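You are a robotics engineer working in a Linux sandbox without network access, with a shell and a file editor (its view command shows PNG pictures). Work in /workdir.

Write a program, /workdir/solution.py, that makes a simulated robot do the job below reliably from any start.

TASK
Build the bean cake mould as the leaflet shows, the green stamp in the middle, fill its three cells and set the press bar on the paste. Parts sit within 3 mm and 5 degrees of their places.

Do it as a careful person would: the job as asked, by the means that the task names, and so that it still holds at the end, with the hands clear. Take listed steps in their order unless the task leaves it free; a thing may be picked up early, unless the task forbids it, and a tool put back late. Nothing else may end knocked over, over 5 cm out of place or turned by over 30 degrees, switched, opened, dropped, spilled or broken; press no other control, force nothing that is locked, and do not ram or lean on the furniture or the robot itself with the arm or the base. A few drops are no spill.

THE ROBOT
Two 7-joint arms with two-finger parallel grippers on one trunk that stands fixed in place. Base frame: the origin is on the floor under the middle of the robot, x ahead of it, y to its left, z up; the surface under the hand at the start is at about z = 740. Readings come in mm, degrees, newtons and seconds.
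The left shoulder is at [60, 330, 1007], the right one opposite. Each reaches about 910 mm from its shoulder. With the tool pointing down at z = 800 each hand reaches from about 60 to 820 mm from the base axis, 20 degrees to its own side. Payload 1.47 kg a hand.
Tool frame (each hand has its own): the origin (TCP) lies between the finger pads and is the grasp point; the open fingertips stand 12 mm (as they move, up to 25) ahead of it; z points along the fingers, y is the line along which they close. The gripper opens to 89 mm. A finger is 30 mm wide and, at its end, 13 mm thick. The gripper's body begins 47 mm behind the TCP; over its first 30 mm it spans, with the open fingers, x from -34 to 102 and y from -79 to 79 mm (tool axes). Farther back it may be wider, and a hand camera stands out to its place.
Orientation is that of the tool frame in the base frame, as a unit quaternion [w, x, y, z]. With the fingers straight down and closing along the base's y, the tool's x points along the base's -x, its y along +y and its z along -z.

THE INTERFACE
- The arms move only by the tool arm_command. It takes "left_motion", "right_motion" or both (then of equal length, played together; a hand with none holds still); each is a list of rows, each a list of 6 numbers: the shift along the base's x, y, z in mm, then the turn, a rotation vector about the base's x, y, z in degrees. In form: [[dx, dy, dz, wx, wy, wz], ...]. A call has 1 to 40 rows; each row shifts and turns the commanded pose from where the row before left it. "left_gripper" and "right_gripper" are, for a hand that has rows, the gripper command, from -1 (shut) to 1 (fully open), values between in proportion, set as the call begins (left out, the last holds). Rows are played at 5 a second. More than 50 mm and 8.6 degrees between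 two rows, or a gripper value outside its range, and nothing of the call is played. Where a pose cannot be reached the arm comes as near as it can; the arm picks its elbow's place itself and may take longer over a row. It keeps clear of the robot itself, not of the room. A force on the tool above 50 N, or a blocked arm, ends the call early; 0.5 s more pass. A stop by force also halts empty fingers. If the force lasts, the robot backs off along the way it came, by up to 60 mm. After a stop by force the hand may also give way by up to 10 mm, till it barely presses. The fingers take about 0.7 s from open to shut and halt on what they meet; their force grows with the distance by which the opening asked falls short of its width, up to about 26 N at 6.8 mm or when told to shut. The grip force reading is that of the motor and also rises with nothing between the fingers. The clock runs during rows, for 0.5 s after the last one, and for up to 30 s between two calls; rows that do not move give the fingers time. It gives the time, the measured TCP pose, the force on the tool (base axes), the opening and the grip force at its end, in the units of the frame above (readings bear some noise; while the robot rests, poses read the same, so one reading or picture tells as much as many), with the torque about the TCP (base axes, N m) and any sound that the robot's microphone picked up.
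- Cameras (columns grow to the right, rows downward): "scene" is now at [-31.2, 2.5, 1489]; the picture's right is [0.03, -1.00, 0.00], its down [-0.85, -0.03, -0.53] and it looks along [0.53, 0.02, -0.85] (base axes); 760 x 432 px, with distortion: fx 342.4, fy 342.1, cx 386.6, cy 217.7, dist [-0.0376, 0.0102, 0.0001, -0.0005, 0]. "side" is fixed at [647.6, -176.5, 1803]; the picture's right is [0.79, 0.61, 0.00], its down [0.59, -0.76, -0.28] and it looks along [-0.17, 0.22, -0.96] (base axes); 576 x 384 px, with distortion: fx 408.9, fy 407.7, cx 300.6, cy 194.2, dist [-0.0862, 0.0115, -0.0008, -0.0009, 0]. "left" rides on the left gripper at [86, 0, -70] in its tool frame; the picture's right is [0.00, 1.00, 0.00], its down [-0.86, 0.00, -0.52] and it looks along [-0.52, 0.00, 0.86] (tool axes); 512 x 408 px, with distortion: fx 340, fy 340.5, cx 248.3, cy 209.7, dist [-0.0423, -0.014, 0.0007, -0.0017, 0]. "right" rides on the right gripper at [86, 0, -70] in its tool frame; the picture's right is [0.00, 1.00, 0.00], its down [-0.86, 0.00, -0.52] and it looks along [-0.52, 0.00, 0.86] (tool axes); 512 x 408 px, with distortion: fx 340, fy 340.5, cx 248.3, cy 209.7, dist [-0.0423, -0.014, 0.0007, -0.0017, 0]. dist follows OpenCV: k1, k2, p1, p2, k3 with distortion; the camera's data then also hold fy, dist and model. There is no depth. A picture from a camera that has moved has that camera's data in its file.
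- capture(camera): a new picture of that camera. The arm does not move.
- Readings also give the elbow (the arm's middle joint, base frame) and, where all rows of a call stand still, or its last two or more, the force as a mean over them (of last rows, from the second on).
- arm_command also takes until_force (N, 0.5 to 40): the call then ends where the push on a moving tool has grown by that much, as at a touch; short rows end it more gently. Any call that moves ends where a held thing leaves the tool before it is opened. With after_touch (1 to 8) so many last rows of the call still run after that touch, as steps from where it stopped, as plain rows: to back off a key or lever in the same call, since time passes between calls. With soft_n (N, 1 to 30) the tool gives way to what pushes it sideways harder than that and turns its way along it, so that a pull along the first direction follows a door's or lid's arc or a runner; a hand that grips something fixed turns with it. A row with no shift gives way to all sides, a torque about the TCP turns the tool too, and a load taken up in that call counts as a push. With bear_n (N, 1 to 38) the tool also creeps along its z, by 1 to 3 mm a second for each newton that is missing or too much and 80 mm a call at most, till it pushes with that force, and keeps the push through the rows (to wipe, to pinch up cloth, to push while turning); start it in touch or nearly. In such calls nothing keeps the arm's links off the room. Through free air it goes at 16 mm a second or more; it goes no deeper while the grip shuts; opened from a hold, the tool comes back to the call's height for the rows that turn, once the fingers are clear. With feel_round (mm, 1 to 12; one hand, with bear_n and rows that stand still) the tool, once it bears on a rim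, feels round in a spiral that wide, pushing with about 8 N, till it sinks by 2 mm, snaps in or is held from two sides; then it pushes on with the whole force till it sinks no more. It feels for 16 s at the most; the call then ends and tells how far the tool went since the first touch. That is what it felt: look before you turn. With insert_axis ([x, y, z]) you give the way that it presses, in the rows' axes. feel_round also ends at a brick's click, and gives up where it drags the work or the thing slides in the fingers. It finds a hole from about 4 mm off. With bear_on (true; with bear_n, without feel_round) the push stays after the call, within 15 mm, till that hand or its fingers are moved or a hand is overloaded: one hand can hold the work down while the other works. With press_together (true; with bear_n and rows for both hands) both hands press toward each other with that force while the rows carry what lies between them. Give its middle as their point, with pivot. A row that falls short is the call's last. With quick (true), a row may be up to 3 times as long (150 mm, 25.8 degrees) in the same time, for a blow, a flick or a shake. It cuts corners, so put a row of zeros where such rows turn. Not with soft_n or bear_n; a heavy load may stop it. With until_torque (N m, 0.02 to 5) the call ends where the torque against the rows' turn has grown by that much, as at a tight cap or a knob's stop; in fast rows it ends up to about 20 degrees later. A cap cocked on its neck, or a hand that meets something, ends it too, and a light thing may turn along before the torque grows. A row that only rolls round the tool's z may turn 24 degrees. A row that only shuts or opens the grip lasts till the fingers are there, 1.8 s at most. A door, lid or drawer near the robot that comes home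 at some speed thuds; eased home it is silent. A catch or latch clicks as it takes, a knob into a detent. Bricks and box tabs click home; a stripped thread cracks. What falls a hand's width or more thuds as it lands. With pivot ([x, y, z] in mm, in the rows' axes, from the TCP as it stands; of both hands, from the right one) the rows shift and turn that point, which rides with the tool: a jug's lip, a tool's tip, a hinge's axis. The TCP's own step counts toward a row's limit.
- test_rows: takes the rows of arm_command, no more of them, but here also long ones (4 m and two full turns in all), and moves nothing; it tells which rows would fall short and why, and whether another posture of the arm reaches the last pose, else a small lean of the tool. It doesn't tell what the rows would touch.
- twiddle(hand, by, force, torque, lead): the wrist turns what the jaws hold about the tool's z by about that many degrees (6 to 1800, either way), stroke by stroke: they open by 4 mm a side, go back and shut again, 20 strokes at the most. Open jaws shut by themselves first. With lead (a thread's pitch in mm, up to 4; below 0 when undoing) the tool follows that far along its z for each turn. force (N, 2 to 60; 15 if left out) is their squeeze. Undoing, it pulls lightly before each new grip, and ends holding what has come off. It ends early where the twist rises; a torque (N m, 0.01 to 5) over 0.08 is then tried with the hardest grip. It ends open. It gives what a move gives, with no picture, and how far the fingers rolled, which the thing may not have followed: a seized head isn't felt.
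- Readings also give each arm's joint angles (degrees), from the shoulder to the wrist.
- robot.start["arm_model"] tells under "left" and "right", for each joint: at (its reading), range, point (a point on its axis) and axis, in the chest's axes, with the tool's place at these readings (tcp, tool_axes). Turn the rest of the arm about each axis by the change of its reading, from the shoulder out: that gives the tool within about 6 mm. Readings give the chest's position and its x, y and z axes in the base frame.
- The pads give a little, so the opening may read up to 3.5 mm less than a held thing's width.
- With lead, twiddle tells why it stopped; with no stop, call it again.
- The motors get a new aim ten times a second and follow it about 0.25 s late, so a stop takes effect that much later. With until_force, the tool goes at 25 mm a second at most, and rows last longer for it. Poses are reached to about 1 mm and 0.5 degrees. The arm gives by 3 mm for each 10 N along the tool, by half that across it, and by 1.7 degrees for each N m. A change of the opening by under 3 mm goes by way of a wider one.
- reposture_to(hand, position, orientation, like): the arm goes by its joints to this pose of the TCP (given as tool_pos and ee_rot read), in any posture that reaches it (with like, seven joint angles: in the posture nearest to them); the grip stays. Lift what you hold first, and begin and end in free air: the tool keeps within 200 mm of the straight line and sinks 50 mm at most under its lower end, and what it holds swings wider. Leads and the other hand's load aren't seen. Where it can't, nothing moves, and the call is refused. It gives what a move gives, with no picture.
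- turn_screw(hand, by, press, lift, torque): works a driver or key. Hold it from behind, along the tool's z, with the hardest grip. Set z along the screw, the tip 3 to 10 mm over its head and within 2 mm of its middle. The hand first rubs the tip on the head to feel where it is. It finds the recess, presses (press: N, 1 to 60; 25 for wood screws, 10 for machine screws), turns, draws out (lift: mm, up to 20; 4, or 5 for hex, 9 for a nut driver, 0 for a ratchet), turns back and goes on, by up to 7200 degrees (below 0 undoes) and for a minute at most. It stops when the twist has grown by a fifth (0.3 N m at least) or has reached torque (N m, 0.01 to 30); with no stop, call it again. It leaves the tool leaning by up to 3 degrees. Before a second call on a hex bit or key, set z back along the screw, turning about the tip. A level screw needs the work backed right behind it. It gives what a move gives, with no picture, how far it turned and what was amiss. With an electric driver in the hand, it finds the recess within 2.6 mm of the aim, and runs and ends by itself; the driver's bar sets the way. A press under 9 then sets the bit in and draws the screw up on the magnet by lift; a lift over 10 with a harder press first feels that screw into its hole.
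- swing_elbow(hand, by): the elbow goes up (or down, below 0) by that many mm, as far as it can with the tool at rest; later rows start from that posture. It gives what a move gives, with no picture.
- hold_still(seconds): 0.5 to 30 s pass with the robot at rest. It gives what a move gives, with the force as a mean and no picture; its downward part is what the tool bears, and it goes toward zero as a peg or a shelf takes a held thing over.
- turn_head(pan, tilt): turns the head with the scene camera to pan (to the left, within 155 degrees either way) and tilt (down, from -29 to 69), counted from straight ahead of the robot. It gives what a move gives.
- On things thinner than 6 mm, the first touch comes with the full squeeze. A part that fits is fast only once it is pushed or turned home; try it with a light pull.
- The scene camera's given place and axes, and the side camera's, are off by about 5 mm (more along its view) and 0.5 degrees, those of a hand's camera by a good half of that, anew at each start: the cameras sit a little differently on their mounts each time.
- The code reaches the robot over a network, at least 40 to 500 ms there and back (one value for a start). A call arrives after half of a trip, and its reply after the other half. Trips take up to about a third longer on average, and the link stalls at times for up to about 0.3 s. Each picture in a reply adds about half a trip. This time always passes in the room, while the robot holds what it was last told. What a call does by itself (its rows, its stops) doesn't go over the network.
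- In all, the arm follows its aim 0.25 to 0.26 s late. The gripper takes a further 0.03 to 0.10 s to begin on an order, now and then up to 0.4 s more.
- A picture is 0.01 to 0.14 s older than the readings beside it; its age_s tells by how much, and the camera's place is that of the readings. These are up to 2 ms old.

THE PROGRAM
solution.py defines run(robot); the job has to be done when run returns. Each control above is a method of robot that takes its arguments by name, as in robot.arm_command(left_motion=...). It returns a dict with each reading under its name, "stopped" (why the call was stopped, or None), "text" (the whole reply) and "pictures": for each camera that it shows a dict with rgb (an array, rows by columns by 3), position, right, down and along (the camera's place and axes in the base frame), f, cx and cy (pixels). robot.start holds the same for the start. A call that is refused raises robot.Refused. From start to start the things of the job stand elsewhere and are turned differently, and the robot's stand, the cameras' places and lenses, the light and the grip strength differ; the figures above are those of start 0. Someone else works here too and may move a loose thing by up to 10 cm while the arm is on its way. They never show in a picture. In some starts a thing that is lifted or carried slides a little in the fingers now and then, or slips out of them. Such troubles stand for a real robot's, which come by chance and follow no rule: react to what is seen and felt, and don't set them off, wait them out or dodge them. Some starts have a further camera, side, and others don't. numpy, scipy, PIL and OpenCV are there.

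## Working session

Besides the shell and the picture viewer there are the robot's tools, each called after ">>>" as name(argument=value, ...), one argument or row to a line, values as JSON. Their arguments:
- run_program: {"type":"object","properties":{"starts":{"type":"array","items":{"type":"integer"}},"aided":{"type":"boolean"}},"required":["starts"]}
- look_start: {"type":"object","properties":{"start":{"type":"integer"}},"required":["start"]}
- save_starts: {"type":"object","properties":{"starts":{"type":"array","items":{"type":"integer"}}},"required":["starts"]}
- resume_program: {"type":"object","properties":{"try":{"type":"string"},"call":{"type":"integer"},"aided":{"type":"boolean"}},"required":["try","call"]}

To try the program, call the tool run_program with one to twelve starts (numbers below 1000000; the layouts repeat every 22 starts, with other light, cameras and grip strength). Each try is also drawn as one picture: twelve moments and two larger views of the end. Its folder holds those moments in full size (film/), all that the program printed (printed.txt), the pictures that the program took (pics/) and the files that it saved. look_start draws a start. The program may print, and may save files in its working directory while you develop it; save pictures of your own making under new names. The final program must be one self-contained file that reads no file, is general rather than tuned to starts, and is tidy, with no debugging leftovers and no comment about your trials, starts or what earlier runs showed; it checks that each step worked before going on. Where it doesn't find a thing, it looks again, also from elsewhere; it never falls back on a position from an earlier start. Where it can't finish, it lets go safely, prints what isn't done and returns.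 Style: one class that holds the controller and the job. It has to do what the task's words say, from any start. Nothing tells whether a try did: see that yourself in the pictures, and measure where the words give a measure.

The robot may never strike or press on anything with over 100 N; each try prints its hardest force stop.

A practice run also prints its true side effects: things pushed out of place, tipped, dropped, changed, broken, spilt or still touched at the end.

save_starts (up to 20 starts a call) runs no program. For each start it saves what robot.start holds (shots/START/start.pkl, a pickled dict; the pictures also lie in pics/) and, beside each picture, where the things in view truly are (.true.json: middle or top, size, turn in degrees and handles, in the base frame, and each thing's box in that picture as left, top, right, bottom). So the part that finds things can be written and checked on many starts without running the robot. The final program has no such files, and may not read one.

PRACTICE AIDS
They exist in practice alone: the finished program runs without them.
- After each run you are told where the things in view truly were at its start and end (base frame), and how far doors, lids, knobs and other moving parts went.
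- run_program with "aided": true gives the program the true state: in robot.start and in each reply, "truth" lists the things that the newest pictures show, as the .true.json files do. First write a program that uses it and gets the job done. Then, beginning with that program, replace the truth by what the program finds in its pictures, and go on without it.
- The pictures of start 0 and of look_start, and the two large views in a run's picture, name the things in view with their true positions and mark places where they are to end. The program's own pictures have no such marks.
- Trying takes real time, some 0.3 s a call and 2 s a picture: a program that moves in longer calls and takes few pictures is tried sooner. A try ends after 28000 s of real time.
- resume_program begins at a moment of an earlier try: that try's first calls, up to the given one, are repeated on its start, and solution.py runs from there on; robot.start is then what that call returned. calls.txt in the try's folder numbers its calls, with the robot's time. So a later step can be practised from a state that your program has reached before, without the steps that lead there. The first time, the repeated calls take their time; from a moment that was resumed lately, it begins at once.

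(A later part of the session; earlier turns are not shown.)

```bash
cd /workdir; cat src/a_geom.py
```

```text
"""Builds the bean cake mould: stamps, rails, cross slats, paste blocks, press bar.

Each part is found by fitting a model of its edges to the hand cameras' pictures. A held part and
the board are measured in one picture, the part is lowered under a force guard, and its seat is
checked before the next part is taken. Lengths are in mm, angles in degrees, poses are 4 x 4.
"""
from contextlib import suppress
from copy import copy
from functools import lru_cache
from itertools import chain, islice, product
from types import SimpleNamespace

import cv2
import numpy as np
from numpy.linalg import inv, norm
from scipy.optimize import least_squares
from scipy.spatial.transform import Rotation

TABLE_Z = 740.0
BOARD_TOP = 25.1
POST_X, POST_TOP = 122.0, 112.0
FULL_OPENING = 89.0
SIDE = {"left": 1, "right": -1}


# ---------------------------------------------------------------- poses and boxes

def pose(position=(0, 0, 0), turn=(0, 0, 0)):
    matrix = np.eye(4)
    matrix[:3, :3] = Rotation.from_rotvec(turn, degrees=True).as_matrix()
    matrix[:3, 3] = position
    return matrix


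def shift(x=0.0, y=0.0, z=0.0):
    return pose((x, y, z))


def spin(x=0.0, y=0.0, z=0.0):
    return pose(turn=(x, y, z))


def turn_of(matrix):
    return Rotation.from_matrix(matrix[:3, :3]).as_rotvec(degrees=True)


def twist_of(matrix):
    return np.r_[matrix[:3, 3], turn_of(matrix)]


def yaw_of(matrix):
    return np.degrees(np.arctan2(matrix[1, 0], matrix[0, 0]))


def tilt_of(matrix):
    return np.degrees(np.arccos(np.clip(matrix[2, 2], -1, 1)))


def mapped(matrix, points):
    return np.asarray(points) @ matrix[:3, :3].T + matrix[:3, 3]


def unit(vectors):
    return vectors / np.maximum(norm(vectors, axis=-1, keepdims=True), 1e-9)


def tool_pose(position, heading=0.0, lean=0.0):
    """Fingers down, the camera looking towards the heading, the tips leaning that way."""
    return pose(position) @ spin(z=heading) @ spin(y=180 - lean)


def box(x, y, z):
    """Low and high corner; a single number stands for a span of that much to either side."""
    return np.array([(-s, s) if np.isscalar(s) else sorted(s) for s in (x, y, z)], float).T


def corners(boxes):
    return np.array([corner for one in boxes for corner in product(*one.T)])


def box_distance(boxes, points):
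    """The least distance of the points from the boxes, below zero inside."""
    beyond = np.maximum(boxes[:, 0] - points[:, None], points[:, None] - boxes[:, 1])
    return np.min(norm(np.maximum(beyond, 0), axis=2) + np.minimum(beyond.max(2), 0), initial=np.inf)


def hidden(boxes, points, eye, margin):
    """For each point, whether one of the boxes, grown by the margin, stands between it and the eye."""
    ray = np.where(np.abs(eye - points) < 1e-9, 1e-9, eye - points)[:, None]
    low = (boxes[:, 0] - margin - points[:, None]) / ray
    high = (boxes[:, 1] + margin - points[:, None]) / ray
    enter, leave = np.minimum(low, high).max(2), np.maximum(low, high).min(2)
    return ((leave > enter) & (leave > 0) & (enter < 1)).any(1)


# ---------------------------------------------------------------- shapes

def rectangle(half_x, half_y, x=0.0, y=0.0):
    return np.array([(-half_x, -half_y), (half_x, -half_y), (half_x, half_y), (-half_x, half_y)]) + (x, y)


def circle(radius, x):
    angles = np.radians(np.arange(0, 360, 15))
    return np.c_[x + radius * np.cos(angles), radius * np.sin(angles)]


def prism(outline, low, high, radius=0.0, rims=(0, 1), sides=True, step=3.0):
    """Samples on the edges of an outline (anticlockwise; clockwise for a hole) drawn out along z.

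    A sample is a row of five vectors: point, tangent, both faces' normals, and the edge's radius.
    """
    def spaced(length):
        count = max(1, int((length - 2 * radius) / step))
        return radius + (length - 2 * radius) * (np.arange(count) + 0.8) / (count + 0.6)

    points = np.c_[outline, np.zeros(len(outline))]
    spans = np.roll(points, -1, 0) - points
    up = np.array([0.0, 0.0, 1.0])
    normals = np.cross(unit(spans), up)
    rows = []
    for point, span, normal, before in zip(points, spans, normals, np.roll(normals, 1, 0)):
        for rim, along in product(rims, spaced(norm(span))):
            place = point + along * unit(span) + (low, high)[rim] * up
            rows.append([place, unit(span), normal, (2 * rim - 1) * up, [radius] * 3])
        if sides and np.cross(before, normal)[2] > 0:
            rounding = [radius if abs(before @ normal) < 0.1 else 0.0] * 3
            rows += [[point + (low + z) * up, up, before, normal, rounding] for z in spaced(high - low)]
    return np.array(rows)


def box_edges(one, radius=0.0, step=3.0):
    outline = rectangle(*(one[1, :2] - one[0, :2]) / 2, *one[:, :2].mean(0))
    return prism(outline, *one[:, 2], radius, step=step)


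def make_shape(colour, hull, boxes, edges):
    """The hull serves the coarse search, the edges the fine fit, the boxes hiding and clearance."""
    edges = np.concatenate(edges)
    step = np.clip(np.ptp(hull, axis=0).max() / 10, 7, 20)
    return SimpleNamespace(colour=colour, hull=hull, boxes=np.array(boxes), edges=edges,
                           outline=box_edges(hull, step=step), middle=hull.mean(0),
                           points=np.r_[edges[::2, 0], corners(boxes)])


def notched_shape(colour, length, thickness, height, notches, width, from_top):
    depth, chamfer = 15.3, 1.5
    outline = [(-length / 2, 0), (length / 2, 0), (length / 2, height)]
    for x in sorted(notches, reverse=True):
        side = [(width / 2 + chamfer, height), (width / 2, height - chamfer), (width / 2, height - depth)]
        outline += [(x + u, z) for u, z in side] + [(x - u, z) for u, z in side[::-1]]
    outline.append((-length / 2, height))
    ends = [-length / 2] + [x + s * width / 2 for x in sorted(notches) for s in (-1, 1)] + [length / 2]
    back, teeth = (0, height - depth), (height - depth, height)
    if not from_top:
        outline = [(x, height - z) for x, z in outline[::-1]]
        back, teeth = (depth, height), (0, depth)
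    boxes = [box(length / 2, thickness / 2, back)]
    boxes += [box(span, thickness / 2, teeth) for span in zip(ends[::2], ends[1::2])]
    edges = prism(outline, -thickness / 2, thickness / 2, 0.6, step=2.0)[:, :, [0, 2, 1]]
    return make_shape(colour, box(length / 2, thickness / 2, (0, height)), boxes, [edges])


def board_shape():
    slab = box(144.8, 74.8, (1, BOARD_TOP))
    hollows = [rectangle(18.75, 18.75, x=x) for x in (-60, 0, 60)]
    hollows += [rectangle(108.75, 6.75, y=y) for y in (-31, 31)]
    edges = [box_edges(slab, step=4.0)]
    edges += [prism(hollow[::-1], 0, BOARD_TOP, rims=(1,), sides=False, step=4.0) for hollow in hollows]
    edges += [prism(circle(5, x), BOARD_TOP + 3, 100, rims=(), step=4.0) for x in (-POST_X, POST_X)]
    posts = [box((x - 4.5, x + 4.5), 4.5, (BOARD_TOP, POST_TOP)) for x in (-POST_X, POST_X)]
    return make_shape("wood", slab, [slab] + posts, edges)


def stamp_shape(colour):
    plate = box(23.5, 23.5, (5, 14))
    edges = [box_edges(plate, 0.8, step=2.0), prism(rectangle(18, 18), 0, 5, rims=(0,), sides=False)]
    if colour == "black":
        diamond = 5.6 * np.array([(1, 0), (0, 1), (-1, 0), (0, -1)])
        places = product((-13.6, 0, 13.6), repeat=2)
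        edges += [prism(diamond + place, 14, 14.9, rims=(1,), sides=False) for place in places]
    return make_shape(colour, plate, [plate, box(18, 18, (0, 5))], edges)


def paste_shape():
    block = box(20.9, 20.9, (0, 33.8))
    return make_shape("yellow", block, [block], [box_edges(block, 2.8, step=2.0)])


def bar_shape():
    beam, handle = box(108, 22, (12, 26)), box(40, 11, (16, 50))
    pads = [box((x - 22, x + 22), 22, (0, 12)) for x in (-60, 0, 60)]
    edges = [box_edges(beam, 2.0), box_edges(handle, 5.0)] + [box_edges(pad, 0.5) for pad in pads]
    edges += [prism(circle(18, x), 12, 26) for x in (-POST_X, POST_X)]
    edges += [prism(circle(7.4, x)[::-1], 12, 26, rims=(1,), sides=False) for x in (-POST_X, POST_X)]
    eyes = [box((x - 15, x + 15), 15, (12, 26)) for x in (-POST_X, POST_X)]
    return make_shape("wood", box(138, 21, (10, 26)), [beam, handle] + pads + eyes, edges)


def tray_shape():
    """Only the rim counts: it can stop a finger."""
    rims = [box(120, (s * 38.5, s * 42.5), (0, 9)) for s in (-1, 1)]
    rims += [box((s * 116, s * 120), 42.5, (0, 9)) for s in (-1, 1)]
    edges = prism(rectangle(120, 42.5), 0, 8, rims=(1,), sides=False)
    return make_shape("tray", box(118, 40.5, (4, 8)), rims, [edges[(np.abs(edges[:, 0, :2]) < (108, 30)).any(1)]])


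def joined_shape(base, parts):
    """One shape of a base and the parts (shape, pose) that sit squarely on it."""
    boxes, edges = list(base.boxes), [base.edges]
    for shape, where in parts:
        moved = [mapped(where, corners([one])) for one in shape.boxes]
        boxes += [np.sort(points, 0).reshape(2, 4, 3).mean(1) for points in moved]
        turned = shape.edges[:, :4] @ where[:3, :3].T
        turned[:, 0] += where[:3, 3]
        edges.append(np.concatenate([turned, shape.edges[:, 4:]], 1))
    return make_shape(base.colour, base.hull, boxes, edges)


def solid_shape(boxes, step):
    hull = np.array([boxes[:, 0].min(0), boxes[:, 1].max(0)])
    return make_shape(None, hull, boxes, [box_edges(one, step=step) for one in boxes])


def gap_between(shape, where, other, other_where):
    """The least distance between two shapes, below zero where they overlap; 40 at most."""
    gap = 40.0
    for first, second, relative in ((shape, other, inv(where) @ other_where), (other, shape, inv(other_where) @ where)):
        points = mapped(relative, second.points)
        near = ((points > first.boxes[:, 0].min(0) - gap) & (points < first.boxes[:, 1].max(0) + gap)).all(1)
        gap = min(gap, box_distance(first.boxes, points[near]))
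    return gap


def height_map(things, middle, margin=0, half=600):
    """A function that gives the height of the table, or of the things on it, within a margin of points."""
    grid, origin = np.full((2 * half, 2 * half), TABLE_Z, np.float32), middle[:2] - half
    blocks = [mapped(where, corners([one])) for shape, where in things for one in shape.boxes]
    for block in sorted(blocks, key=lambda points: points[:, 2].max()):
        cv2.fillConvexPoly(grid, cv2.convexHull((block[:, :2] - origin).astype(np.int32)), block[:, 2].max())
    grid = cv2.dilate(grid, cv2.getStructuringElement(cv2.MORPH_ELLIPSE, (2 * margin + 1,) * 2))

    def heights(points):
        cells = np.clip(points[..., :2] - origin, 0, 2 * half - 1).astype(np.int32)
        return grid[cells[..., 1], cells[..., 0]]
    return heights


RESTS = [spin(), spin(x=90), spin(x=-90), spin(x=180), spin(y=90), spin(y=-90)]
SHAPES = {
    "board": board_shape(),
    "press bar": bar_shape(),
    "rail": notched_shape("tan wood", 216, 12, 35, (-90, -30, 30, 90), 11.2, from_top=True),
    "slat": notched_shape("pale wood", 110, 10, 30, (-31, 31), 13.2, from_top=False),
    "paste": paste_shape(),
    "tray": tray_shape(),
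    "green stamp": stamp_shape("green"),
    "red stamp": stamp_shape("red"),
    "black stamp": stamp_shape("black"),
}
LEAFLET_SLOPE = 26.8
LEAFLET = solid_shape(np.array([box((z * np.tan(np.radians(LEAFLET_SLOPE)) - 3, 200), 214, (z, z + 10 + 20 * (z >= 30)))
                                for z in (0, 10, 20, *range(30, 265, 30))]), 20.0)


def tip_reach(opening):
    """How far the fingertips stand ahead of the TCP: they ride on a parallelogram of 55 mm links."""
    return np.sqrt(55 ** 2 - (opening / 2 - 9) ** 2) - 30


def finger_boxes(opening):
    tip, inner = tip_reach(opening), opening / 2
    layers = [(15, 0, 7, 0, 44), (9, 7, 14, 3, 44), (16, 2, 19, 37, 75), (14, 19, 32, 48, 75)]
    return np.array([box(half, (s * (inner + near), s * (inner + far)), (tip - front, tip - back))
                     for half, near, far, front, back in layers for s in (-1, 1)])


@lru_cache
def hand_shape(opening):
    body = [box(30, 50, (-85, -46)), box((-56, 40), 52, (-160, -85)), box(9, 79, (-90, -44)),
            box((70, 104), 16, (-100, -59)), box((40, 90), 8, (-135, -80)), box(48, 48, (-290, -160))]
    return solid_shape(np.r_[finger_boxes(opening), body], 6.0)
```

```bash
cd /workdir; cat src/b_vision.py
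```

```text
# ---------------------------------------------------------------- pictures

RESTING = (5, 5, 0.05, 0.02, 0.02, 5)  # the spread of a pose that can only slide and turn on its support


def white_of(rgb, known=None):
    """The colour of the white table in a picture: like a known white, or else like the brightest pixels."""
    pixels = rgb[::4, ::4].reshape(-1, 3)
    if known is None:
        known = np.median(pixels[pixels.max(1) >= np.percentile(pixels.max(1), 75)], axis=0)
    top, low = (pixels / known).max(1), (pixels / known).min(1)
    pale = (low > 0.87 * top) & (top > 0.65 * np.percentile(top, 97))
    return np.median(pixels[pale], axis=0) if pale.mean() > 0.04 else known


def colour_maps(rgb, white, scale):
    """For each colour of a part, how well each pixel fits it, from 0 to 1 (scale: pixels a mm)."""
    balanced = cv2.GaussianBlur(rgb, (0, 0), 0.7) / white.astype(np.float32)
    hue, saturation, value = cv2.split(cv2.cvtColor(balanced, cv2.COLOR_RGB2HSV))
    hue = np.where(hue > 300, hue - 360, hue)

    def within(channel, low, high, soft):
        return np.clip(np.minimum(channel - low, high - channel) / soft + 0.5, 0, 1)

    def morph(field, kind, size):
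        return cv2.morphologyEx(field, kind, np.ones((int(size * scale) | 1,) * 2))

    tinted = within(saturation, 0.2, 2, 0.1) * within(value, 0.1, 9, 0.05)
    maps = {
        "tinted": tinted,
        "wood": within(saturation, 0.14, 2, 0.1) * within(value, 0.1, 9, 0.05) * within(hue, 3, 33, 4),
        "pale wood": tinted * within(hue, 31, 44, 4) * within(saturation, 0, 0.68, 0.1),
        "yellow": within(saturation, 0.33, 2, 0.1) * within(hue, 43, 66, 4),
        "green": within(saturation, 0.12, 2, 0.08) * within(hue, 80, 175, 10),
        "red": tinted * within(hue, -25, 6, 4),
        "gilt": tinted * within(hue, 26, 72, 4),
        "rule": np.clip(20 * (cv2.blur(value, (7, 7)) - value), 0, 1),
    }
    maps["tan wood"] = maps["wood"] * (0.55 + 0.45 * within(hue, 24.5, 40, 3))
    blue = within(saturation, 0.065, 0.3, 0.04) * within(hue, 200, 250, 10) * within(value, 0.98, 9, 0.1)
    maps["tray"] = morph(np.maximum(blue, maps["yellow"]), cv2.MORPH_CLOSE, 25)
    # The stamps bear gilt patterns. The black one turns grey in glare, so its pattern stands for it.
    warm = tinted * within(hue, 0, 100, 4)
    for name in ("green", "red"):
        maps[name] = np.maximum(maps[name], warm * morph(morph(maps[name], cv2.MORPH_OPEN, 2), cv2.MORPH_CLOSE, 46))
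    taken = np.maximum(morph(warm, cv2.MORPH_OPEN, 16), np.maximum(maps["green"], maps["red"]))
    pattern = morph(tinted * within(hue, 28, 55, 4) * (1 - morph(taken, cv2.MORPH_DILATE, 5)), cv2.MORPH_CLOSE, 15)
    between = pattern * (1 - morph(tinted, cv2.MORPH_DILATE, 2))
    level, share = (cv2.blur(field, (int(50 * scale),) * 2) for field in (value * between, between))
    plate = morph(pattern, cv2.MORPH_DILATE, 28) * within(value - level / (share + 1e-5), -1, 0.13, 0.1) * (1 - tinted)
    dark = morph(within(value, -1, 0.35, 0.1) * within(saturation, -1, 0.3, 0.1), cv2.MORPH_OPEN, 9)
    grey = 0.2 * within(value, -1, 0.8, 0.1) * (1 - tinted)
    maps["black"] = np.max([morph(pattern, cv2.MORPH_DILATE, 5), plate, dark, grey], axis=0)
    return maps


def project(view, points):
    """Pixels of points given in the camera's frame, and whether each lies in the picture."""
    depth = np.maximum(points[..., 2], 1e-3)
    x, y = np.clip(points[..., 0] / depth, -2, 2), np.clip(points[..., 1] / depth, -2, 2)
    k1, k2, p1, p2 = view.distortion
    r = x * x + y * y
    gain = 1 + r * (k1 + k2 * r)
    u = view.focal[0] * (x * gain + 2 * p1 * x * y + p2 * (r + 2 * x * x)) + view.centre[0]
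    v = view.focal[1] * (y * gain + 2 * p2 * x * y + p1 * (r + 2 * y * y)) + view.centre[1]
    rows, columns = view.rgb.shape[:2]
    inside = (depth > 10) & (r < 2.5) & (u > 3) & (v > 3) & (u < columns - 4) & (v < rows - 4)
    return np.stack([u, v], -1), inside


def covered(view, solids):
    """The pixels that solids (pose, boxes, margin) cover."""
    mask = np.zeros(view.rgb.shape[:2], np.uint8)
    for where, boxes, margin in solids:
        for one in boxes:
            points = mapped(inv(view.pose) @ where, corners([one + [[-margin], [margin]]]))
            pixels = points[:, :2] / np.maximum(points[:, 2:], 5) * view.focal + view.centre
            if points[:, 2].max() > 5:
                cv2.fillConvexPoly(mask, cv2.convexHull(pixels.round().astype(np.int32)), 1)
    return mask > 0


def colour_at(view, field, points):
    """A map's values at points in the camera's frame; NaN outside the picture."""
    pixels, inside = project(view, points)
    pixels = np.where(inside[..., None], pixels + 0.5, 0).astype(np.int32)
    return np.where(inside, field[pixels[..., 1], pixels[..., 0]], np.nan)


def facing(edges, eye):
    """Which edges face the eye, which of them are contours, and the way out of the shape there."""
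    sight = unit(eye - edges[:, 0])
    first, second = (sight * edges[:, 2]).sum(-1), (sight * edges[:, 3]).sum(-1)
    contour = first * second < 0
    outward = np.where(contour[..., None], np.abs(second)[..., None] * edges[:, 2]
                       + np.abs(first)[..., None] * edges[:, 3], edges[:, 2] + edges[:, 3])
    return np.maximum(first, second) > 0, contour, unit(outward)


def outline_scores(views, fields, shape, poses):
    """For each pose, how well the part's colour fills its contour and ends there (at most 1)."""
    edges = shape.outline.astype(np.float32)
    total, seen, expected = np.zeros((3, len(poses)))
    for view, field in zip(views, fields):
        local = (inv(view.pose) @ poses).astype(np.float32)
        back, origin = local[:, :3, :3].transpose(0, 2, 1), local[:, None, :3, 3]
        _, contour, outward = facing(edges, -origin @ local[:, :3, :3])
        step = np.maximum(3.0, 1.5 * origin[..., 2:] / view.focal[0]).astype(np.float32) * outward
        inner = colour_at(view, field, (edges[:, 0] - step) @ back + origin)
        outer = colour_at(view, field, (edges[:, 0] + step) @ back + origin)
        known = contour & ~np.isnan(inner)
        total += np.where(known, inner * (1 - 0.7 * np.nan_to_num(outer, nan=0.3)), 0).sum(1)
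        seen += known.sum(1)
        expected = np.maximum(expected, contour.sum(1))
    return total / np.maximum(seen, 0.5 * expected)


def visible_edges(view, shape, where, solids):
    """Points, tangents, ways out and weights of the edge samples that show in a view (in the part's frame)."""
    eye = (inv(where) @ view.pose)[:3, 3]
    shown, contour, outward = facing(shape.edges, eye)
    sharp = (shape.edges[:, 2] * shape.edges[:, 3]).sum(1) < 0.8
    keep = contour | (shown & sharp & (shape.edges[:, 4, 0] < 4))
    keep &= project(view, mapped(inv(view.pose) @ where, shape.edges[:, 0]))[1]
    edges, contour, outward = shape.edges[keep], contour[keep], outward[keep]
    keep = ~hidden(shape.boxes, edges[:, 0], eye, -0.1)
    for other, boxes, margin in solids:
        to_other = inv(other) @ where
        keep &= ~hidden(boxes, mapped(to_other, edges[:, 0]), mapped(to_other, eye), margin)
    points = edges[:, 0] + edges[:, 4] * (outward - edges[:, 2] - edges[:, 3])
    weights = np.where(contour, 1.0, 0.5 / np.maximum(1, edges[:, 4, 0]))
    return points[keep], edges[keep, 1], outward[keep], weights[keep]


def find_edges(view, field, pixels, normals, contour, reach):
    """Offset along each normal to the likeliest edge within reach pixels, its strength, the brightness there.

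    On a contour, an edge where the part's colour ends counts for more.
    """
    offsets = np.arange(-reach - 1.75, reach + 1.76, 0.25)

    def along(image, aside):
        start = pixels + aside * normals[:, ::-1] * (-1, 1)
        grid = (start[:, None] + offsets[:, None] * normals[:, None]).astype(np.float32)
        return cv2.remap(image, grid, None, cv2.INTER_CUBIC, borderMode=cv2.BORDER_REPLICATE)

    profile, colour = sum(along(view.rgb, aside) for aside in (-1, 0, 1))[:, 3:-3] / 3, along(field, 0)
    slope = norm(profile[:, 4:] - profile[:, :-4], axis=2)
    before, middle, after, offsets = slope[:, :-2], slope[:, 1:-1], slope[:, 2:], offsets[6:-6]
    merit = ((middle > before) & (middle >= after)) * np.sqrt(middle) * np.exp(-(offsets / reach) ** 2)
    merit *= 1 + 2 * contour[:, None] * np.clip(colour[:, :-12] - colour[:, 12:], 0, 1)
    best = np.arange(len(merit)), merit.argmax(1)
    bend = np.minimum(before[best] - 2 * middle[best] + after[best], -1e-6)
    fraction = np.clip(0.5 * (before[best] - after[best]) / bend, -1, 1)
    return offsets[best[1]] + 0.25 * fraction, middle[best] * (merit[best] > 0), profile.max((1, 2))


def edge_equations(view, shape, where, frame, solids, reach):
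    """Per edge sample: how it moves (px) per twist about the frame; offset, weight, strength, direction."""
    points, tangents, outward, weights = visible_edges(view, shape, where, view.hand + solids)
    if not len(points):
        return np.zeros((0, 10))
    lengthwise = np.abs(tangents[:, 0]) > 0.9
    to_frame, to_camera = inv(frame) @ where, inv(view.pose) @ frame
    points, tangents, outward = mapped(to_frame, points), tangents @ to_frame[:3, :3].T, outward @ to_frame[:3, :3].T
    in_camera = mapped(to_camera, points)
    pixels = project(view, in_camera)[0]
    rates = np.stack([project(view, in_camera + 0.01 * axis)[0] - pixels for axis in to_camera[:3, :3].T], -1) * 100
    normals = unit((rates @ tangents[..., None])[..., 0])[:, ::-1] * (-1, 1)
    normals *= np.where(normals[:, None] @ rates @ outward[..., None] < 0, -1, 1)[:, 0]
    gradient = (normals[:, None] @ rates)[:, 0]
    reach = np.clip(max(reach, 0.7) * view.focal[0] / np.median(in_camera[:, 2]), 2, 16)
    offsets, strength, brightness = find_edges(view, view.maps[shape.colour], pixels, normals, weights == 1, reach)
    weights = weights * np.sqrt(np.clip((brightness - 30) / 50, 0.05, 1))
    return np.c_[gradient, np.radians(np.cross(points, gradient)), offsets, weights, strength, lengthwise]


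def fit_edges(views, shape, guess, frame, spread, solids=(), reaches=(4, 2.5, 1.5, 0.8, 0.5)):
    """Refine a pose on the edges, held to the guess by its spread (six values about the frame).

    Gives the pose and its support: the share of its edges that the pictures confirm, of those along
    its length or of the others, whichever is less.
    """
    stiffness = np.diag(1.0 / np.square(spread))
    where = guess
    for reach in reaches:
        rows = np.concatenate([edge_equations(view, shape, where, frame, list(solids), reach) for view in views])
        if len(rows) < 15:
            return guess, 0.0
        rates, offsets, weights, strength, lengthwise = rows[:, :6], *rows[:, 6:].T
        drift = twist_of(inv(frame) @ where @ inv(guess) @ frame)
        step = np.zeros(6)
        for tolerance in np.maximum(0.35, np.percentile(np.abs(offsets), 75) * np.array([2, 1, 0.7, 0.5, 0.35])):
            trust = 4 * weights * np.clip((strength - 3) / 20, 0, 1) / (1 + ((offsets - rates @ step) / tolerance) ** 2)
            step = np.linalg.solve(rates.T * trust @ rates + stiffness, rates.T * trust @ offsets - stiffness @ drift)
        where = frame @ pose(step[:3], step[3:]) @ inv(frame) @ where
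    agrees = (np.abs(offsets - rates @ step) < np.maximum(1.1, 0.6 * norm(rates[:, :3], axis=1))) & (strength > 5)
    confirmed_weight, all_weight = (np.bincount(lengthwise.astype(int), weights ** 2 * some, 2) for some in (agrees, 1))
    overall = confirmed_weight.sum() / (all_weight.sum() + 2)
    return where, np.min((confirmed_weight + 3 * overall) / (all_weight + 3))


def colour_fields(views, colour, solids=()):
    """Each view's map of a colour, NaN where the hand or one of the solids covers it."""
    return [np.where(covered(view, view.hand + list(solids)), np.nan, view.maps[colour]) for view in views]


def twist_poses(twists):
    moves = np.tile(np.eye(4), (len(twists), 1, 1))
    moves[:, :3, :3] = Rotation.from_rotvec(twists[:, 3:], degrees=True).as_matrix()
    moves[:, :3, 3] = twists[:, :3]
    return moves


def grid_poses(start, frame, *steps):
    """The start pose moved about the frame by each combination of the steps (x, y, z and turns)."""
    return frame @ twist_poses(np.stack(np.meshgrid(*steps), -1).reshape(-1, 6).astype(float)) @ inv(frame) @ start


def steps(span, step):
    return np.arange(-span, span + step / 2, step)


def in_colour(views, fields, points):
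    """Whether a point shows the colour in some view, and another colour in none."""
    values = np.array([colour_at(view, field, mapped(inv(view.pose), points)) for view, field in zip(views, fields)])
    return (values > 0.4).any(0), ~(values < 0.15).any(0)


def table_poses(views, fields, shape, zone, step):
    """Poses of a part standing in a zone (a box) that the colour in the views leaves possible."""
    size = np.ptp(shape.hull, axis=0)
    x, y = np.meshgrid(*(np.arange(low, high, step) for low, high in zone.T[:2]))
    places = np.c_[x.ravel(), y.ravel(), np.full(x.size, zone[0, 2] + shape.middle[2])]
    places = places[np.logical_and(*in_colour(views, fields, places))]
    poses = []
    for yaw in np.arange(0, 90 if size[0] == size[1] else 180, min(7.5, 90 * step / size[0])):
        turned = spin(z=yaw) @ shift(*-shape.middle)
        keep = places
        for reach in (0.4, -0.4, 0.2, -0.2):
            keep = keep[in_colour(views, fields, keep + reach * size[0] * turned[:3, 0])[1]]
        beside = [in_colour(views, fields, keep + side * 1.5 * norm(size[1:]) * turned[:3, 1]) for side in (-1, 1)]
        keep = keep[~np.all(beside, axis=(0, 1))]
        some = np.tile(turned, (len(keep), 1, 1))
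        some[:, :3, 3] += keep
        poses.append(some)
    return np.concatenate(poses)


def best_poses(views, fields, shape, poses, count, apart, least):
    """The best scoring poses, no two with both their ends nearer to each other than apart."""
    scores = np.concatenate([np.zeros(0)] + [outline_scores(views, fields, shape, poses[i:i + 2000])
                                             for i in range(0, len(poses), 2000)])
    middles = poses[:, :3, :3] @ shape.middle + poses[:, :3, 3]
    axes = poses[:, :3, 0] * (shape.hull[1, 0] - shape.hull[1, 1])
    found = []
    while len(found) < count and scores.max(initial=0) > least:
        best = scores.argmax()
        found.append(poses[best])
        swing = np.minimum(norm(axes - axes[best], axis=1), norm(axes + axes[best], axis=1))
        scores[norm(middles - middles[best], axis=1) + swing < apart] = 0
    return found


def likeliest(fits, expected):
    """Of several fits (pose, support) the one with the most support; of like ones, the nearest to a pose."""
    return max(fits, key=lambda fit: fit[1] - 0.008 * norm(twist_of(inv(expected) @ fit[0])))


def best_fit(views, shape, guesses, spread, solids, reaches=(4, 2.5, 1.5, 0.8, 0.5)):
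    """The likeliest edge fit from several guesses, the first of them the expected pose; and its support."""
    return likeliest([fit_edges(views, shape, guess, guess @ shift(*shape.middle), spread, solids, reaches)
                      for guess in guesses], guesses[0])


def fit_near(views, shape, guess, solids, span, turn, spread=RESTING):
    """Search and fit a part within span mm and turn degrees of a guess, in the plane that it rests on."""
    if shape.colour == "yellow":
        spread = np.maximum(spread, (0, 0, 2, 0, 0, 0))  # paste may lie on the tray
    fields = colour_fields(views, shape.colour, solids)
    frame = shift(*mapped(guess, shape.middle))
    across, round_z = steps(span, max(1.0, span / 7)), steps(turn, turn / 4)
    poses = grid_poses(guess, frame, across, across, 0, 0, 0, round_z)
    guesses = [guess] + best_poses(views, fields, shape, poses, 3, 4, 0.3)
    if shape.hull[1, 0] > 50:
        guesses += [guesses[:2][-1] @ shift(along) for along in (-12, -6, 6, 12)]
    return best_fit(views, shape, guesses, spread, solids)


def find_parts(views, kind, zone, solids, count):
    """Poses of up to count parts of a kind that stand upright in a zone, the clearest first."""
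    def free(where, others):
        return all(box_distance(boxes, mapped(inv(other) @ where, shape.points)) > margin - 3
                   for other, boxes, margin in others)

    shape = SHAPES[kind]
    fields = colour_fields(views, shape.colour, solids)
    guesses = best_poses(views, fields, shape, table_poses(views, fields, shape, zone, 5.0), 10 * count + 5, 22, 0.4)
    found, clear = [], []
    for guess in islice((guess for guess in guesses if free(guess, clear)), 2 * count + 3):
        where, support = fit_near(views, shape, guess, solids, 4, 6)
        score = support * outline_scores(views, fields, shape, where[None])[0]
        if support > 0.6 and score > 0.4 and face_agrees(views, shape, where):
            found.append((score, where))
        if support > 0.8 and score > 0.55:
            clear.append((where, shape.boxes, 3))
    kept = []
    for _, where in sorted(found, key=lambda one: -one[0]):
        if free(where, kept + solids):
            kept.append((where, shape.boxes, 3))
    return [where for where, _, _ in kept[:count]]


def face_agrees(views, shape, where):
    """For a stamp, whether its gilt pattern shows just if the pose has it face up."""
    if shape.colour not in ("green", "red", "black") or abs(where[2, 2]) < 0.5:
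        return True
    face = mapped(where, np.array(list(product(steps(16, 2), steps(16, 2), [14]))))
    gilt = np.array([colour_at(view, view.maps["gilt"], mapped(inv(view.pose), face)) for view in views])
    return (np.nansum(gilt) > 0.08 * np.isfinite(gilt).sum()) == (where[2, 2] > 0)


def find_fallen(views, shape, last, things, scatter=70):
    """The pose of a part that lies in any way, on anything, round its last pose; None if it does not show."""
    things = [(other, where @ shift(25) if other is LEAFLET else where) for other, where in things]
    solids = [(where, other.boxes, -0.5) for other, where in things]
    fields = colour_fields(views, shape.colour)
    heights = height_map(things, mapped(last, shape.middle))
    core = np.concatenate([box_edges(one + [[2], [-2]], step=14.0)[:, 0] for one in shape.boxes])
    random = np.random.default_rng(0)

    def misfit(poses):
        """How much each pose floats in the air or reaches into other things."""
        points = core @ poses[:, :3, :3].transpose(0, 2, 1) + poses[:, None, :3, 3]
        above = points[..., 2] - heights(points)
        return 0.02 * np.maximum(0, above.min(1) - 7) + 1.5 * (above < -3.5).mean(1)

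    def scores(poses):
        return outline_scores(views, fields, shape, poses) - misfit(poses)

    def turned(poses, turns):
        return poses @ shift(*shape.middle) @ turns @ shift(*-shape.middle)

    def rated(guesses):
        where, support = best_fit(views, shape, guesses, (5, 5, 5, 10, 10, 10), solids)
        where, support = best_fit(views, shape, [where], (5, 5, 5, 10, 10, 10), solids)
        sound = misfit(where[None])[0] < 0.3 and face_agrees(views, shape, where)
        return sound * (support + 0.5 * scores(where[None])[0]), support * sound, where

    places = random.normal(mapped(last, shape.middle), scatter, (300000, 3))
    places[:, 2] = heights(places) + random.uniform(0, 45, len(places))
    places = places[np.logical_and(*in_colour(views, fields, places))]
    if not len(places):
        return None
    found = []
    for rest in RESTS:
        twists = np.c_[random.choice(places, 8000), np.zeros((8000, 2)), random.normal(yaw_of(last), 15, 8000)]
        twists[::2, 5] = random.uniform(-180, 180, 4000)
        leans = twist_poses(random.normal(0, (0, 0, 0, 10, 7, 0), (8000, 6)))
        poses = turned(twist_poses(twists) @ rest @ shift(*-shape.middle), leans)
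        for keep, spread in ((120, 4), (60, 3), (30, 2), (15, 2), (8, 1), (4, 1)):
            poses = poses[np.argsort(-np.concatenate([scores(some) for some in np.array_split(poses, 4)]))[:keep]]
            nudges = twist_poses(random.normal(0, spread, (1200, 6)))
            poses = np.r_[poses, turned(np.repeat(poses, 1200 // keep, 0), nudges)]
        found.append(rated(poses[:4]))
    for count, turns in ((2, RESTS[1:]), (1, [spin(x=roll) for roll in (0, -20, 20)])):
        for _, _, where in sorted(found, key=lambda one: -one[0])[:count]:
            found += [rated([turned(where, turn)]) for turn in turns]
    _, support, where = max(found, key=lambda one: one[0])
    if shape.colour == "yellow" and where[2, 2] < -0.3:
        where = turned(where, spin(x=180))
    return where if support > 0.55 else None


def confirmed(views, shape, where, solids):
    """Whether two of the views each show a part plainly at a pose."""
    def shows(view):
        middle = mapped(inv(view.pose) @ where, shape.middle)
        return project(view, middle)[1] and fit_edges([view], shape, where, where, [0.01] * 6, solids, [0.7])[1] > 0.65
    return sum(map(shows, views)) >= 2


def find_leaflet(views, board):
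    """The leaflet's pose behind the board, or None; it is known by its brown drawings and measured by its rules."""
    def search(guess, colour, marks, blanks, spans, step):
        across, up = np.concatenate([marks, blanks]).T
        points = mapped(spin(y=LEAFLET_SLOPE), np.c_[0 * up, across, up])
        signs = np.repeat([1, -1], [len(marks), len(blanks)])
        poses = grid_poses(guess, guess, *(steps(span, step) for span in spans[:2]), 0, 0, 0, steps(spans[2], step / 2))
        scores = 0
        for view, field in zip(views, colour_fields(views, colour)):
            local = inv(view.pose) @ poses
            values = colour_at(view, field, points @ local[:, :3, :3].transpose(0, 2, 1) + local[:, None, :3, 3])
            scores = scores + np.nansum((2 * values - 1) * signs, axis=1) / len(points)
        return poses[scores.argmax()], scores.max()

    drawings = np.c_[[147, 49, -49, -147] * 2, [196] * 4 + [60, 60, 78, 72]][:, None]
    drawn = (drawings + [(0, -8), (-28, -8), (28, 0), (-12, -12), (12, -5), (0, 8)]).reshape(-1, 2)
    blank = (drawings + [(0, 45), (0, -38), (-49, 25), (49, -25), (-49, -35), (49, 40)]).reshape(-1, 2)
    where = shift(board[0, 3] + 260, board[1, 3], TABLE_Z)
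    for spans, step in (((180, 300, 30), 12), ((15, 24, 7.5), 3)):
        where, score = search(where, "wood", drawn, blank, spans, step)
    if score < 0.5:
        return None
    ruled = np.array([*product(steps(190, 20), (1, 10.5, 142)), *product(steps(200, 100), range(20, 140, 15))])
    for spans, step in (((26, 16, 5), 2), ((2, 2, 1), 0.5)):
        where, _ = search(where, "rule", ruled, ruled + (4, 4), spans, step)
    return where


# ---------------------------------------------------------------- the arm

WRIST_LENGTH, WRIST_REACH = 246.0, 725.0


def arm_forward(arm, angles):
    """The tool's pose in the chest's frame, and how it moves (mm, degrees) per degree of each joint."""
    axes, points = np.array(arm["axis"]), np.array(arm["point"])
    turns = Rotation.from_rotvec(axes * (angles - arm["at"])[:, None], degrees=True).as_matrix()
    rotation, offset = np.eye(3), np.zeros(3)
    for i, turn in enumerate(turns):
        offset = offset + rotation @ (points[i] - turn @ points[i])
        rotation = rotation @ turn
        axes[i], points[i] = rotation @ axes[i], rotation @ points[i] + offset
    tool = shift(*rotation @ arm["tcp"] + offset)
    tool[:3, :3] = rotation @ np.array(arm["tool_axes"]).T
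    return tool, np.c_[np.radians(np.cross(axes, tool[:3, 3] - points)), axes].T


def arm_posture(arm, target):
    """Joint angles that reach a pose in the chest's frame with the elbow high and bent, or None."""
    limits = np.array(arm["range"]) + (8, -8)
    limits[3] = (40, 177)
    radial = target[:3, 3] - arm["point"][0]
    if norm(radial - WRIST_LENGTH * target[:3, 2]) > WRIST_REACH:
        return None
    guess = np.array([np.degrees(np.arctan2(radial[1], radial[0])) * arm["axis"][0][2], 10, 0, 100, 0, 65, 0])
    tool, rates = arm_forward(arm, guess)
    roll = (turn_of(target @ inv(tool)) @ rates[3:, 6] + 180) % 360 - 180
    for last in [roll] + [roll - 360 * np.sign(roll)] * int(abs(roll) > 140):
        angles = np.r_[guess[:6], last]
        for _ in range(24):
            tool, rates = arm_forward(arm, angles)
            error = np.r_[target[:3, 3] - tool[:3, 3], turn_of(target @ inv(tool))]
            beyond = np.clip(angles, *limits.T) - angles
            rows = np.r_[rates, np.diag(3.0 * (beyond != 0)), 0.02 * np.eye(7)[2:3], 0.05 * np.eye(7)]
            step = np.linalg.lstsq(rows, np.r_[error, 3 * beyond, -0.02 * angles[2], np.zeros(7)], rcond=None)[0]
            angles = angles + step * min(1, 20 / np.abs(step).max())
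            reached = np.abs(error).max() < 0.7
            if np.abs(step).max() < (0.2 if reached else 0.02):
                break
        if reached and np.abs(beyond).max() < 2 and abs(angles[2]) < 75:
            return angles
    return None
```

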